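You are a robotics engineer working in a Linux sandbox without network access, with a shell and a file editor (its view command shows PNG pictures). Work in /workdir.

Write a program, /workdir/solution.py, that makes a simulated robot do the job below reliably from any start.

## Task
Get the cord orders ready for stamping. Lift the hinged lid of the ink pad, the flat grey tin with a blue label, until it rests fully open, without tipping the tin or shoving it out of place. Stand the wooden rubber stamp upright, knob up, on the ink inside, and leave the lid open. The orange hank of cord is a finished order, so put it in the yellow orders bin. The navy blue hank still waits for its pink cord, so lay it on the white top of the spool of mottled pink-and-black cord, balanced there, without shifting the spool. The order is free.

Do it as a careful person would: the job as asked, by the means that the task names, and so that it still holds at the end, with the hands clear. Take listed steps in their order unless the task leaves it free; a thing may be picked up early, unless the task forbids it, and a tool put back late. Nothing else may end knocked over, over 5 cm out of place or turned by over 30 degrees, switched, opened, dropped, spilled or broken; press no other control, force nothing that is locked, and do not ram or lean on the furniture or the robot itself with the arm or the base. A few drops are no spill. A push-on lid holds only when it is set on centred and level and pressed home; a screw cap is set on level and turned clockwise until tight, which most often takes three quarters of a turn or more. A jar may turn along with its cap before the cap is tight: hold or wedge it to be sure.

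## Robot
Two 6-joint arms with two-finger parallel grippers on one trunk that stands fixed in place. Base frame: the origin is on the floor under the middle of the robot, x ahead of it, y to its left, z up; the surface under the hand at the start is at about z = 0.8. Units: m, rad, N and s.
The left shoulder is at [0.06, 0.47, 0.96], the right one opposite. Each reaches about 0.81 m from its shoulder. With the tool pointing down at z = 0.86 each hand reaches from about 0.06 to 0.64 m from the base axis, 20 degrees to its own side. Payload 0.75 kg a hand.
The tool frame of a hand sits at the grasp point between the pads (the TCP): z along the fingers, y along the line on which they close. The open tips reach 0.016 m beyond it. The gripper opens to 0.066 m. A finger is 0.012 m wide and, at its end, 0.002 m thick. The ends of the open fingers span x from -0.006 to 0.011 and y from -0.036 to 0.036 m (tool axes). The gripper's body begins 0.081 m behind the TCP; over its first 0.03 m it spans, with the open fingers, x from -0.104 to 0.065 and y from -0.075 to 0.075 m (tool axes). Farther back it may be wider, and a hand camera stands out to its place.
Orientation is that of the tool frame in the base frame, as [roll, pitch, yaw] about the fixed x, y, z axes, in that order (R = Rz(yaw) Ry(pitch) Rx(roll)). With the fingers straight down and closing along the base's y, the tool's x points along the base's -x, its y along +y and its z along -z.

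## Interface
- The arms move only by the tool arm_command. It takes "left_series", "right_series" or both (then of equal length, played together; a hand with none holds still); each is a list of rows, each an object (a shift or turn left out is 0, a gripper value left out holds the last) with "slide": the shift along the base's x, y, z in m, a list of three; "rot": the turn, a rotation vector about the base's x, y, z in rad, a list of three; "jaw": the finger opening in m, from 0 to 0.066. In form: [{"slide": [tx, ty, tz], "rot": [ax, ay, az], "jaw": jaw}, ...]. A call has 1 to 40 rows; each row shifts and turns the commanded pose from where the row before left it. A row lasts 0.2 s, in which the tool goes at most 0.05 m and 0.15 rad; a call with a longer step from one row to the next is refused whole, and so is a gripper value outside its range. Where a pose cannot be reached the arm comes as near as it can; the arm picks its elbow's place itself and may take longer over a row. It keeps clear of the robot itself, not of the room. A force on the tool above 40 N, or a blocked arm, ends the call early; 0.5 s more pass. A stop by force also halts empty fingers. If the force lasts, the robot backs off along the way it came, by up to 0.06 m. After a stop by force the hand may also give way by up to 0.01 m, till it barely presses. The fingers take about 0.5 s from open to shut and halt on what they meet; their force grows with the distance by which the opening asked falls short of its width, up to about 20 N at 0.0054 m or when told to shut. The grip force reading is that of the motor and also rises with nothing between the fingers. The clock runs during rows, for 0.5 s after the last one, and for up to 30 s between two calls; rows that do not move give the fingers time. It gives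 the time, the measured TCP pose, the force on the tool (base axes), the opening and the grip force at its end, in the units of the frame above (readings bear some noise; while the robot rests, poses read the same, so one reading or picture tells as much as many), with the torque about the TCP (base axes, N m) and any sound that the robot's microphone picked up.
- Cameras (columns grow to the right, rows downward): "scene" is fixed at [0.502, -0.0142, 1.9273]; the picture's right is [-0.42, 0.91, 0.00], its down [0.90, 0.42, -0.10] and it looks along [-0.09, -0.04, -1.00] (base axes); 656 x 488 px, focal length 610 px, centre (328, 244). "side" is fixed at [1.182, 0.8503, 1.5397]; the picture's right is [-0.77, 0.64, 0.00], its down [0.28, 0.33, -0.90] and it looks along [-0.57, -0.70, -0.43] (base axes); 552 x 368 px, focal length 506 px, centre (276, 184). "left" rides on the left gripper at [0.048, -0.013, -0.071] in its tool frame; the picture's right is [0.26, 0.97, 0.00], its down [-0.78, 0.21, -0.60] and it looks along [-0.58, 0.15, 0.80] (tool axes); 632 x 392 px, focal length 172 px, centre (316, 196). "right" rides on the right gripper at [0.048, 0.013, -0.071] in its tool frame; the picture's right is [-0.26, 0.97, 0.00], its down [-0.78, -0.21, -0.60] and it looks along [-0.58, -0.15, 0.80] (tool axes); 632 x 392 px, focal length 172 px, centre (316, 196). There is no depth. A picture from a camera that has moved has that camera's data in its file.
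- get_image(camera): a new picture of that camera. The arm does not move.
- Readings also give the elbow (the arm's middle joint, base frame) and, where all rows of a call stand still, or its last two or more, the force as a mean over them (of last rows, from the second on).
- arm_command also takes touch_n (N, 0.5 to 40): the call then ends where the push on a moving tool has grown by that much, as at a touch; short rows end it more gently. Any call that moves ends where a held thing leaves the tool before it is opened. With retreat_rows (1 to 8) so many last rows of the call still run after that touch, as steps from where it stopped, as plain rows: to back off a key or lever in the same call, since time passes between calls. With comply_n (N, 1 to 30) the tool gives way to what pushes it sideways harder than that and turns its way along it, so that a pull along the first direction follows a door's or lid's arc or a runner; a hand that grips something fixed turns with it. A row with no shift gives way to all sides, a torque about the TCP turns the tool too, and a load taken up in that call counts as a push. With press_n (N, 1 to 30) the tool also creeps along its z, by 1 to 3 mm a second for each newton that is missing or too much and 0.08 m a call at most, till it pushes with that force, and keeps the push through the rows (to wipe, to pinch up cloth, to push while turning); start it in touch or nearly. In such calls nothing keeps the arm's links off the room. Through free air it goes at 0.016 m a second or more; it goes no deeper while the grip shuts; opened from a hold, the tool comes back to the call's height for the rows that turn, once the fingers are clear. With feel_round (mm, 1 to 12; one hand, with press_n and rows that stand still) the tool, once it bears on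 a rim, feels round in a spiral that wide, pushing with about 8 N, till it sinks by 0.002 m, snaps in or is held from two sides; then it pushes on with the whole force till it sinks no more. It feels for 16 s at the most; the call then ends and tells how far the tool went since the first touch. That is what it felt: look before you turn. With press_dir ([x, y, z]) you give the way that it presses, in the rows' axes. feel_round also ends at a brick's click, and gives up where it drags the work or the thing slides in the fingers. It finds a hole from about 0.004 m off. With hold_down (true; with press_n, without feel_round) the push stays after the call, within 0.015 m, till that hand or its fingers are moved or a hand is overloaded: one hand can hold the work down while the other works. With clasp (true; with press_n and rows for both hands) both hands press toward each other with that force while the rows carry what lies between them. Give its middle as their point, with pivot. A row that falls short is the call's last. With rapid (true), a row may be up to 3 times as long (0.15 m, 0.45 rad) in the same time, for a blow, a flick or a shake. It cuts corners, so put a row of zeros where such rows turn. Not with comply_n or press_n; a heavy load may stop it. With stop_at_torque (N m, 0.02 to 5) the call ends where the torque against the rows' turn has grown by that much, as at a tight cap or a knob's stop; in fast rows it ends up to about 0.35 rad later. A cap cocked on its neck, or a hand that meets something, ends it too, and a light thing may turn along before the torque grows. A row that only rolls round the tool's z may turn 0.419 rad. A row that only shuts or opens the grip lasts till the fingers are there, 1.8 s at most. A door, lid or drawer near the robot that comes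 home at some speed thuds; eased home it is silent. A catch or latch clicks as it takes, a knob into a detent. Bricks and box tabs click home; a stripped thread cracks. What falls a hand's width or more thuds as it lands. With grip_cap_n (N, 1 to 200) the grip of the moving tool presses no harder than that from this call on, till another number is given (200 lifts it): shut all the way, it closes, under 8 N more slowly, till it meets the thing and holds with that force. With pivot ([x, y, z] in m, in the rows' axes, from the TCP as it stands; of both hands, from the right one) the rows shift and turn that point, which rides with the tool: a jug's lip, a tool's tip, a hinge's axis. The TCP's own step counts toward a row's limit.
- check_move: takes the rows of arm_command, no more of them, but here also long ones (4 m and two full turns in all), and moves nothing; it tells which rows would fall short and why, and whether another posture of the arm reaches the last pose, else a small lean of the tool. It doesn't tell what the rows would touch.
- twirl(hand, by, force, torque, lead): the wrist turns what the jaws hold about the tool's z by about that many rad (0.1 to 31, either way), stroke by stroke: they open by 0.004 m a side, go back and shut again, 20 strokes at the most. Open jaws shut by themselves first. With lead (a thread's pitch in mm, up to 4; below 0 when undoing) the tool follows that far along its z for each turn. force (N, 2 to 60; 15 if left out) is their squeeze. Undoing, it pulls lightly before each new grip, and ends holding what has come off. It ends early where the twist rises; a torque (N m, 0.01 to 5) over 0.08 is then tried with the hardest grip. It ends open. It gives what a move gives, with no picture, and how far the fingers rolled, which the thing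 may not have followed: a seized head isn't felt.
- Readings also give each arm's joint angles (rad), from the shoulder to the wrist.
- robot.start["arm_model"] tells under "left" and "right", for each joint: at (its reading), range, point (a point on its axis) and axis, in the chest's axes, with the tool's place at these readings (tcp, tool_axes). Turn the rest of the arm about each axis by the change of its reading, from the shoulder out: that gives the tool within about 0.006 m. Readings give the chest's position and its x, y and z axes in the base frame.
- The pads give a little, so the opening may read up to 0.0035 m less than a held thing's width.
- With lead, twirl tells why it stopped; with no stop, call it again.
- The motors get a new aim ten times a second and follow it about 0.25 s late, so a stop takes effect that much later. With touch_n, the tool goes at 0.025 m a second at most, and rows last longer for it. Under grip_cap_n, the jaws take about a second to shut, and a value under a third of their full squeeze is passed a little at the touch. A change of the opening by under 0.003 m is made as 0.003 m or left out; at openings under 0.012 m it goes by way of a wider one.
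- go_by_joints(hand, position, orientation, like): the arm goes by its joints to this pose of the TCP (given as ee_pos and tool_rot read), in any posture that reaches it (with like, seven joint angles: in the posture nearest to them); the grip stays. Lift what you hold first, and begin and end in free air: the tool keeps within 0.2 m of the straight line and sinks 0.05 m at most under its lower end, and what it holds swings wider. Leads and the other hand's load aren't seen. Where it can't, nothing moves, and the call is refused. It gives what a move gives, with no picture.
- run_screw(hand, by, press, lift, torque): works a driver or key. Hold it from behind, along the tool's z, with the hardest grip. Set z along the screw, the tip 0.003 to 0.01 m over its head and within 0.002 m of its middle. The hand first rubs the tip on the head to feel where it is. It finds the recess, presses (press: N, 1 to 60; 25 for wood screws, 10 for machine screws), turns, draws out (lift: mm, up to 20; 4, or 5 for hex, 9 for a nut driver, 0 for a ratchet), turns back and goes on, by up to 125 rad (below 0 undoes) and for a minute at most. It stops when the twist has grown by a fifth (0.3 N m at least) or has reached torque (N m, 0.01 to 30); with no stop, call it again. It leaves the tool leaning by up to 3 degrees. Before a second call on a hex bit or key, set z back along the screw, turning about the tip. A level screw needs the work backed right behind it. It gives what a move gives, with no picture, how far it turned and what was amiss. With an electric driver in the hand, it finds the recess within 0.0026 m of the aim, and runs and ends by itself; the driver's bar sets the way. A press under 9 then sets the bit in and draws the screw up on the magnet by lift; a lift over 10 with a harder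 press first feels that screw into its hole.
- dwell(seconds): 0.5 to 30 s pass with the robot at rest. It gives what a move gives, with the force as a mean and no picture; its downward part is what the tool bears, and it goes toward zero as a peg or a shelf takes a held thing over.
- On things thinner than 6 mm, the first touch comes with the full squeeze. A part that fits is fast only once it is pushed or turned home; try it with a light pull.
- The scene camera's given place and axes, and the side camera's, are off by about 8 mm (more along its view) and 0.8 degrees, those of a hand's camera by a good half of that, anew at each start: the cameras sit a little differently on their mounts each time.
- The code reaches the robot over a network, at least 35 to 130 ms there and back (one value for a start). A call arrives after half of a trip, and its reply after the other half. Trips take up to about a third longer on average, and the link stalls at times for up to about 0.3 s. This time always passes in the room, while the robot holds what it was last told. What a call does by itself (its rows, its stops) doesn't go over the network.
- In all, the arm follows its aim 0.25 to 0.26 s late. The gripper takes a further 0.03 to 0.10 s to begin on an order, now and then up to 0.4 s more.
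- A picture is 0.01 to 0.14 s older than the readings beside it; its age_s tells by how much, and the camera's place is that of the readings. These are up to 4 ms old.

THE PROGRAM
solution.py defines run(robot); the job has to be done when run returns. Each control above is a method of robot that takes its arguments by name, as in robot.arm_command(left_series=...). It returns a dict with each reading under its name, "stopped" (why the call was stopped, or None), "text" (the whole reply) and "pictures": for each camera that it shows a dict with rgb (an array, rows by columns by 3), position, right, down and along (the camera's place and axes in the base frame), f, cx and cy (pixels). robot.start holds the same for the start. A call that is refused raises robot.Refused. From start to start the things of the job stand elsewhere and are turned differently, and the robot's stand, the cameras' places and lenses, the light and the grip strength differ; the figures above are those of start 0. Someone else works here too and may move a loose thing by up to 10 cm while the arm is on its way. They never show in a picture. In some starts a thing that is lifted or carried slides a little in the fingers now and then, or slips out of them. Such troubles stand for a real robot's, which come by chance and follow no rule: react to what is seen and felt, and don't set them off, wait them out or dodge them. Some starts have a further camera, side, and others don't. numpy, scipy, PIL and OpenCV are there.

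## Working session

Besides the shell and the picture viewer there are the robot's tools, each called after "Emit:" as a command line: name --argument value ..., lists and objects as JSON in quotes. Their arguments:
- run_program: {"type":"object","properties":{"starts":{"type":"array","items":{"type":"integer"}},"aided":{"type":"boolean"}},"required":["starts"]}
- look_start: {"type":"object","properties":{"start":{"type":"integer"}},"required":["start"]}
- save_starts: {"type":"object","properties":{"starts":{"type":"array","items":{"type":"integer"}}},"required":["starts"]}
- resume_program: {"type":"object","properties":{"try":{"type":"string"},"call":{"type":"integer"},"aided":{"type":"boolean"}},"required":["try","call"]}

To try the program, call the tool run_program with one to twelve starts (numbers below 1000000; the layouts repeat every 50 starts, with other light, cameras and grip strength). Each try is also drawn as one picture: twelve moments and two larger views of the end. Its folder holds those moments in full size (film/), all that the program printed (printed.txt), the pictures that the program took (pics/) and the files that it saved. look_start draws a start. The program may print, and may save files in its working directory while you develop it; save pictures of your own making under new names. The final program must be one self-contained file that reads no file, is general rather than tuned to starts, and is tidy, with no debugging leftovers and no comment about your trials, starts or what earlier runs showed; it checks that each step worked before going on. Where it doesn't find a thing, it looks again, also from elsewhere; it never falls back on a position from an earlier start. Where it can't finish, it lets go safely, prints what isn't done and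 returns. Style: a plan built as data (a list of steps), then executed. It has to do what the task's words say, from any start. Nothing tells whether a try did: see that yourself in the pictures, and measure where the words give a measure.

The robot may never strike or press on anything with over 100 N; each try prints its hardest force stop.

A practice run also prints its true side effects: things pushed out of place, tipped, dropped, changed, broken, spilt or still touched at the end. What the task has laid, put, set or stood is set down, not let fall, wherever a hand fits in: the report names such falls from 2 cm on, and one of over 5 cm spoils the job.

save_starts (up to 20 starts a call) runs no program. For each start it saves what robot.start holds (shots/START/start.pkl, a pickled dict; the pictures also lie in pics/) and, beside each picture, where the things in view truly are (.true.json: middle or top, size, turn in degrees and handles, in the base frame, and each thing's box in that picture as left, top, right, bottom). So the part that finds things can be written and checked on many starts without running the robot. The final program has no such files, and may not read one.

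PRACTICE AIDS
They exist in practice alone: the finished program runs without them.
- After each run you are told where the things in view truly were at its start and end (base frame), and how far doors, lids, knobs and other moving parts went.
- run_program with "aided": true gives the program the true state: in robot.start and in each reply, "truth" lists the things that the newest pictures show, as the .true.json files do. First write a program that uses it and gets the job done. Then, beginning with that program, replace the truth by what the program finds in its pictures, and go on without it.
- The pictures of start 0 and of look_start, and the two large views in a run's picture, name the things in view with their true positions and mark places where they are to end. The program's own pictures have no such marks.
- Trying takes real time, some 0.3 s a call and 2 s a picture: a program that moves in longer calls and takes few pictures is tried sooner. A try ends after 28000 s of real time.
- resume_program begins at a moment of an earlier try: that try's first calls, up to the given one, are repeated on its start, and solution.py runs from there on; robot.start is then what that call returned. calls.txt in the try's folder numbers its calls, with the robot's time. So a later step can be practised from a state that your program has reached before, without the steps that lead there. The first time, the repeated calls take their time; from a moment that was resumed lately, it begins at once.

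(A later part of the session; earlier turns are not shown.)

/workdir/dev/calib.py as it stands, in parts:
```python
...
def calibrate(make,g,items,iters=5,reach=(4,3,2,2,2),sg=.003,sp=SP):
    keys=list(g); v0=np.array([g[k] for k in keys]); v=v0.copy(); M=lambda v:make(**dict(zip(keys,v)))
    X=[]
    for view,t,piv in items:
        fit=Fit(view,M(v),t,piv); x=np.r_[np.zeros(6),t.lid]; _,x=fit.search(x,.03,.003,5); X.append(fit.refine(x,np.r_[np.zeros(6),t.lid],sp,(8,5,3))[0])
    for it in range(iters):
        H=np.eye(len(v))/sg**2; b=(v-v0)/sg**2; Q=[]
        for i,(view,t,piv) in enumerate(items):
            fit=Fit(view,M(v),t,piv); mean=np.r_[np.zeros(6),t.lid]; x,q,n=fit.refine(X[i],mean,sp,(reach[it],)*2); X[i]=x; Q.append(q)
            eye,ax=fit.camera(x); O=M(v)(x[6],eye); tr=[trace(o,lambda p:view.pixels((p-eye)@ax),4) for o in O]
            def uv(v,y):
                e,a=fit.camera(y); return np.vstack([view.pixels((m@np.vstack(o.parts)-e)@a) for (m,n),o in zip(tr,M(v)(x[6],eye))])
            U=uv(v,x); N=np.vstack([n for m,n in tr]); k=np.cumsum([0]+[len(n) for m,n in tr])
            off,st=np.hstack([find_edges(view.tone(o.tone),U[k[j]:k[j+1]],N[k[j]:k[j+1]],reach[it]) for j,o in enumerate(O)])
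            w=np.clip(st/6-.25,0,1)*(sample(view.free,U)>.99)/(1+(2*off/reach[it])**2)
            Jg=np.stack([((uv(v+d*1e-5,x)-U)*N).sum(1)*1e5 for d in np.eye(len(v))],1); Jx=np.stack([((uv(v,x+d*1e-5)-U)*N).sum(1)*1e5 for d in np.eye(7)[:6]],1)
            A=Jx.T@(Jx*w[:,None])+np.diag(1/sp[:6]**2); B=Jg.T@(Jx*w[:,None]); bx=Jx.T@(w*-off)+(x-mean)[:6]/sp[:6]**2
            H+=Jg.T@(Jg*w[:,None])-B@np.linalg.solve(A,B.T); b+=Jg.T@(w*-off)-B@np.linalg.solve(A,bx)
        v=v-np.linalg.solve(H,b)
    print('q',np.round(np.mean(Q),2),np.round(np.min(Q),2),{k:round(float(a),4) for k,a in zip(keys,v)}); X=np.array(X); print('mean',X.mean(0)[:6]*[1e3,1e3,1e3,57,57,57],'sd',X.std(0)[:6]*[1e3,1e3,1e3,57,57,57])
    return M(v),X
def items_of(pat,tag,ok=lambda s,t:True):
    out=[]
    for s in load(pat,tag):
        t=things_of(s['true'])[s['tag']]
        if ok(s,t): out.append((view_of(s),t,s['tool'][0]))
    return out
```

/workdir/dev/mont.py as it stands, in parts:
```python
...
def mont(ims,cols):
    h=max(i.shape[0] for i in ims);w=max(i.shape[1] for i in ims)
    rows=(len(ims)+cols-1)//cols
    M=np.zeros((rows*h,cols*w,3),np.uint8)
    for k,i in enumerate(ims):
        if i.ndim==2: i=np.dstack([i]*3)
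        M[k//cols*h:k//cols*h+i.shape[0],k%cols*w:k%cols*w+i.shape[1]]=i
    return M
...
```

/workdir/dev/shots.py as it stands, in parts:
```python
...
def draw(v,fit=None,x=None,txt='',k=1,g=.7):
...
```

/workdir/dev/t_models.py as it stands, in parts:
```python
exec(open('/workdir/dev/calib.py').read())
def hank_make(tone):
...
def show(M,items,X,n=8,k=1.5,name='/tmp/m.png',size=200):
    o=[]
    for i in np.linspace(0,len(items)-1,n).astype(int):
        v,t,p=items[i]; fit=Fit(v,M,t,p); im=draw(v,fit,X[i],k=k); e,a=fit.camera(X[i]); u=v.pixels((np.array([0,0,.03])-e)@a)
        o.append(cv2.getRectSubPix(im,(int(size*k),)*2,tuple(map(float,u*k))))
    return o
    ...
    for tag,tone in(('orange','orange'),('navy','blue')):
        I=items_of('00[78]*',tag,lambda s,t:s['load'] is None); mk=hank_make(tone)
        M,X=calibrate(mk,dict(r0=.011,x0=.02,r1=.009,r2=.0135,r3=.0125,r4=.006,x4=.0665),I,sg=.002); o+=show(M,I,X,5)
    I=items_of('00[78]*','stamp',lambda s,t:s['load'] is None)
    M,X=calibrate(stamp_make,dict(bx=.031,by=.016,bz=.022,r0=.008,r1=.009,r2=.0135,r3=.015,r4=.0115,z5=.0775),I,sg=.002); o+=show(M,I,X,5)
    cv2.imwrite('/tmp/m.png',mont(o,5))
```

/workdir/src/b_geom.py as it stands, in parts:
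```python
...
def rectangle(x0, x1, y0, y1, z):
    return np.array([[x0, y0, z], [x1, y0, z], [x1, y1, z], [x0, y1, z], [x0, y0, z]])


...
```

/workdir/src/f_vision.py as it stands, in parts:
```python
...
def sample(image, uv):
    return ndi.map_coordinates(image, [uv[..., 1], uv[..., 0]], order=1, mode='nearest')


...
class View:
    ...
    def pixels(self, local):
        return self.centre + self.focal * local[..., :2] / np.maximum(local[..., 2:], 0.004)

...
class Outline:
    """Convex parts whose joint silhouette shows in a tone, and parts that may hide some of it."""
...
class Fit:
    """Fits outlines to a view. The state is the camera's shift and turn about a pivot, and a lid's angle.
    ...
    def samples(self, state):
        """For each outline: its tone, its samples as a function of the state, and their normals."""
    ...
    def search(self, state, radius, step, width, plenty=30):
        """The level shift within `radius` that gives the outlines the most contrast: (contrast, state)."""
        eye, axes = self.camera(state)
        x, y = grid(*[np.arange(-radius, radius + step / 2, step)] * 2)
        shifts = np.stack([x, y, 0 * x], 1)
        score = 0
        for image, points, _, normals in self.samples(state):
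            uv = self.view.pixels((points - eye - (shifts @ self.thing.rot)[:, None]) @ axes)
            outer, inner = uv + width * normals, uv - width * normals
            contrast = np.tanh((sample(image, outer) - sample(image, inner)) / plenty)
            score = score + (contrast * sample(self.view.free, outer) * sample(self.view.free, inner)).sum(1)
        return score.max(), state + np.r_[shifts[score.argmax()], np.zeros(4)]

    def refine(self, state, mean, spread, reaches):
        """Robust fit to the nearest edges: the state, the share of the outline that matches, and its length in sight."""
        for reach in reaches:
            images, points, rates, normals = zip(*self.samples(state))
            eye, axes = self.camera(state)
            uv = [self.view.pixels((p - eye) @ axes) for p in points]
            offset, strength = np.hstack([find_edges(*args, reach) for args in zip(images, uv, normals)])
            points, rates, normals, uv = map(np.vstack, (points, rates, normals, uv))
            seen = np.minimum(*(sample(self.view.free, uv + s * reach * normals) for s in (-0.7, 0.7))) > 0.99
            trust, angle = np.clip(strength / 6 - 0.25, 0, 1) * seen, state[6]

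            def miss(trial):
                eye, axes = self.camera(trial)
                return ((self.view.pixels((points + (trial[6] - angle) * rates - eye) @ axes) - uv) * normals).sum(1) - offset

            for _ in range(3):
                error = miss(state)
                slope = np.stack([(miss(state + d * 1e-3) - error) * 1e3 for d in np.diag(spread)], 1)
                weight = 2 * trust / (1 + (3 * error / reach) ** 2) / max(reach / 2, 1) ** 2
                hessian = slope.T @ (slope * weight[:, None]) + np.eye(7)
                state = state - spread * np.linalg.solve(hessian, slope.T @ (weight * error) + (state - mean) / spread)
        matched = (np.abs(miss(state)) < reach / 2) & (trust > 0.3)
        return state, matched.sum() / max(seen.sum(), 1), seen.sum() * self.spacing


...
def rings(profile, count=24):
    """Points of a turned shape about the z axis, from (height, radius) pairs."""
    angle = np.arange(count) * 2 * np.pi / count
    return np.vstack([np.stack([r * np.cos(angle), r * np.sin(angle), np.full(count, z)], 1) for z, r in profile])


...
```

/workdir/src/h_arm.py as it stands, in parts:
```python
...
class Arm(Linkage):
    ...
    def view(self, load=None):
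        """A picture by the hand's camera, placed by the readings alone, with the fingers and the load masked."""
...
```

View /tmp/m.png

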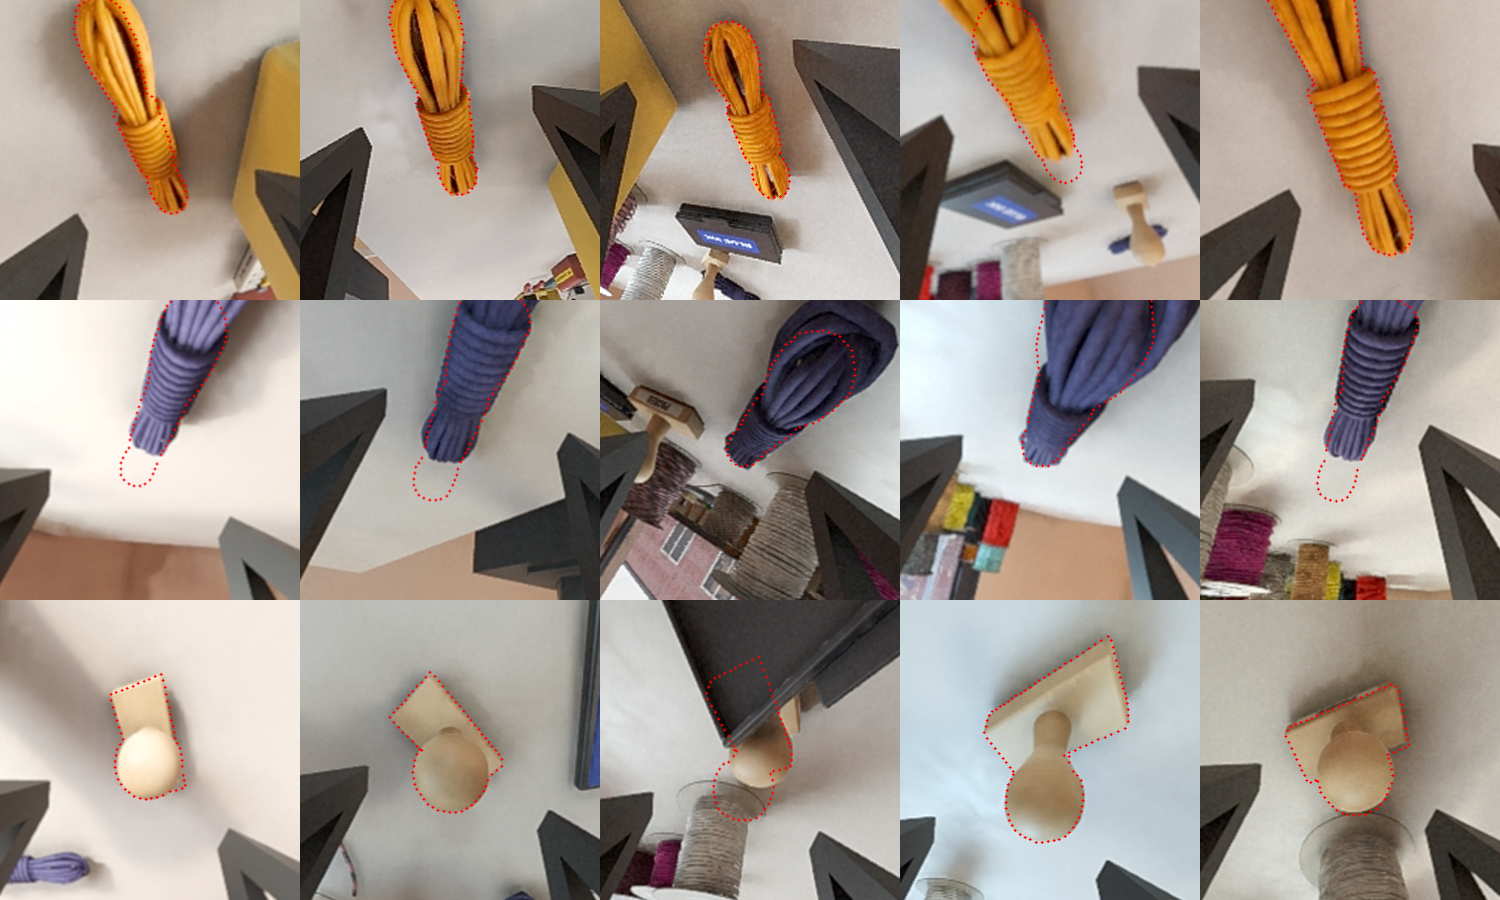

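```bash
cd /workdir; python3 - <<'E'
p='src/f_vision.py'; s=open(p).read()
old=s[s.index("        score = 0\n"):s.index("    def refine")]
new='''        total, seen = 0, 8
        for image, points, _, normals in self.samples(state):
            uv = self.view.pixels((points - eye - (shifts @ self.thing.rot)[:, None]) @ axes)
            outer, inner = uv + width * normals, uv - width * normals
            free = sample(self.view.free, outer) * sample(self.view.free, inner)
            total = total + (np.tanh((sample(image, outer) - sample(image, inner)) / plenty) * free).sum(1)
            seen = seen + free.sum(1)
        score = total / seen
        return score.max(), state + np.r_[shifts[score.argmax()], np.zeros(4)]

'''
s=s.replace(old,new); open(p,'w').write(s)
p='dev/calib.py'; s=open(p).read(); s=s.replace("sp,(8,5,3))","sp,(16,12,8,5,3))"); open(p,'w').write(s)
p='dev/t_models.py'; s=open(p).read()
s=s.replace("M,X=calibrate(mk,dict(r0=.011,x0=.02,r1=.009,r2=.0135,r3=.0125,r4=.006,x4=.0665),I,sg=.002); o+=show(M,I,X,5)","M,X=calibrate(mk,dict(r0=.012,x0=.02,r1=.009,r2=.0135,r3=.0125,r4=.006,x4=.0665),I,sg=.002); o+=show(M,I,X,6,k=.6,size=420)")
s=s.replace("lambda s,t:s['load'] is None)\n    M,X=calibrate(stamp","lambda s,t:s['load'] is None and s['id'].split('.')[1] not in('26','6'))\n    M,X=calibrate(stamp").replace("o+=show(M,I,X,5)\n    cv2","pass\n    cv2").replace("mont(o,5)","mont(o,6)")
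open(p,'w').write(s)
E
python3 dev/t_models.py
```

```text
q 0.83 0.57 {'r0': 0.0123, 'x0': 0.019, 'r1': 0.0085, 'r2': 0.0129, 'r3': 0.0114, 'r4': 0.0059, 'x4': 0.0659}
mean [ 1.019  3.473 -3.399  1.396 -1.042 -0.311] sd [2.933 6.538 5.077 3.314 2.086 2.648]
q 0.78 0.6 {'r0': 0.0117, 'x0': 0.0187, 'r1': 0.0085, 'r2': 0.0137, 'r3': 0.0127, 'r4': 0.0076, 'x4': 0.0637}
mean [-0.858 -2.375 -5.879 -0.632 -1.691 -2.006] sd [4.613 3.962 4.271 2.782 3.342 2.703]
q 0.86 0.69 {'bx': 0.0316, 'by': 0.0151, 'bz': 0.0149, 'r0': 0.0088, 'r1': 0.009, 'r2': 0.0155, 'r3': 0.0158, 'r4': 0.013, 'z5': 0.0775}
mean [-1.632 -0.245  0.562  0.407 -1.525 -1.748] sd [2.034 4.482 3.57  1.718 2.506 2.433]
```

View /tmp/m.png

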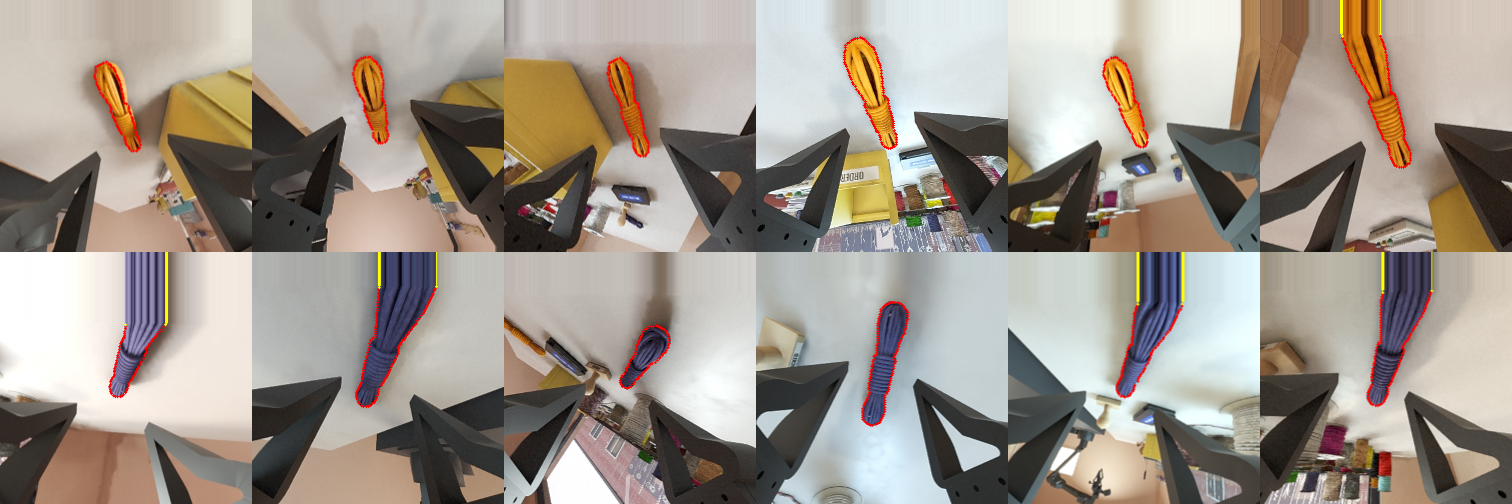

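```bash
cd /workdir; cat > /tmp/a.py <<'E'
exec(open('/workdir/dev/t_models.py').read().split("if __name__")[0])
def bin_make(bx=.1175,by=.075,z=.125,lx=.11,ly=.07):
    P=np.vstack([rectangle(-bx,bx,-by,by,z)[:4],rectangle(-lx,lx,-ly,ly,0)[:4]])
    return lambda a,e:[Outline('yellow',[P])]
def spool_make(r=.046,h=.0135):
    return lambda a,e:[Outline('white',[rings([(.118,r)],32)]),Outline('dark',[rings([(.118,h)],16)])]
o=[]
for tag,mk,g in(('bin',bin_make,dict(bx=.1175,by=.075)),('pink',spool_make,dict(r=.046,h=.0135))):
    I=items_of('00[78]*',tag); M,X=calibrate(mk,g,I); print((X[:,:6]*[1e3,1e3,1e3,57,57,57]).round(0))
    o+=[draw(v,Fit(v,M,t,p),x,k=.6) for (v,t,p),x in zip(I,X)][:8]
    o+=[o[-1]*0]*(-len(o)%4)
cv2.imwrite('/tmp/m.png',mont(o,4))
E
python3 /tmp/a.py
```

```text
q 0.84 0.62 {'bx': 0.1179, 'by': 0.0735}
mean [-3.101  0.762  0.476  0.794 -2.605  0.148] sd [7.375 2.682 1.273 0.725 1.898 1.914]
[[  3.   5.  -1.   0.  -6.   2.]
 [  0.  -2.   0.   0.  -4.   2.]
 [ -1.  -2.   0.   2.  -0.   1.]
 [-19.  -1.   0.   1.  -2.  -3.]
 [ -1.   1.   1.   1.  -1.  -2.]
 [ -0.   3.   3.   1.  -4.   2.]]
q 0.94 0.7 {'r': 0.0453, 'h': 0.0173}
mean [ 1.468 -4.033 -0.122 -0.603  0.564 -0.021] sd [1.997 2.048 4.169 0.824 1.232 1.249]
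[[ 1. -4. -2.  0. -2.  2.]
 [ 0. -7.  5.  1.  1. -0.]
 [ 1. -1.  3. -2.  0.  1.]
 [-0. -4.  2. -1.  2. -1.]
 [ 2. -2. -1. -0. -0. -1.]
 [ 6. -6. -8. -1.  2. -0.]]
```

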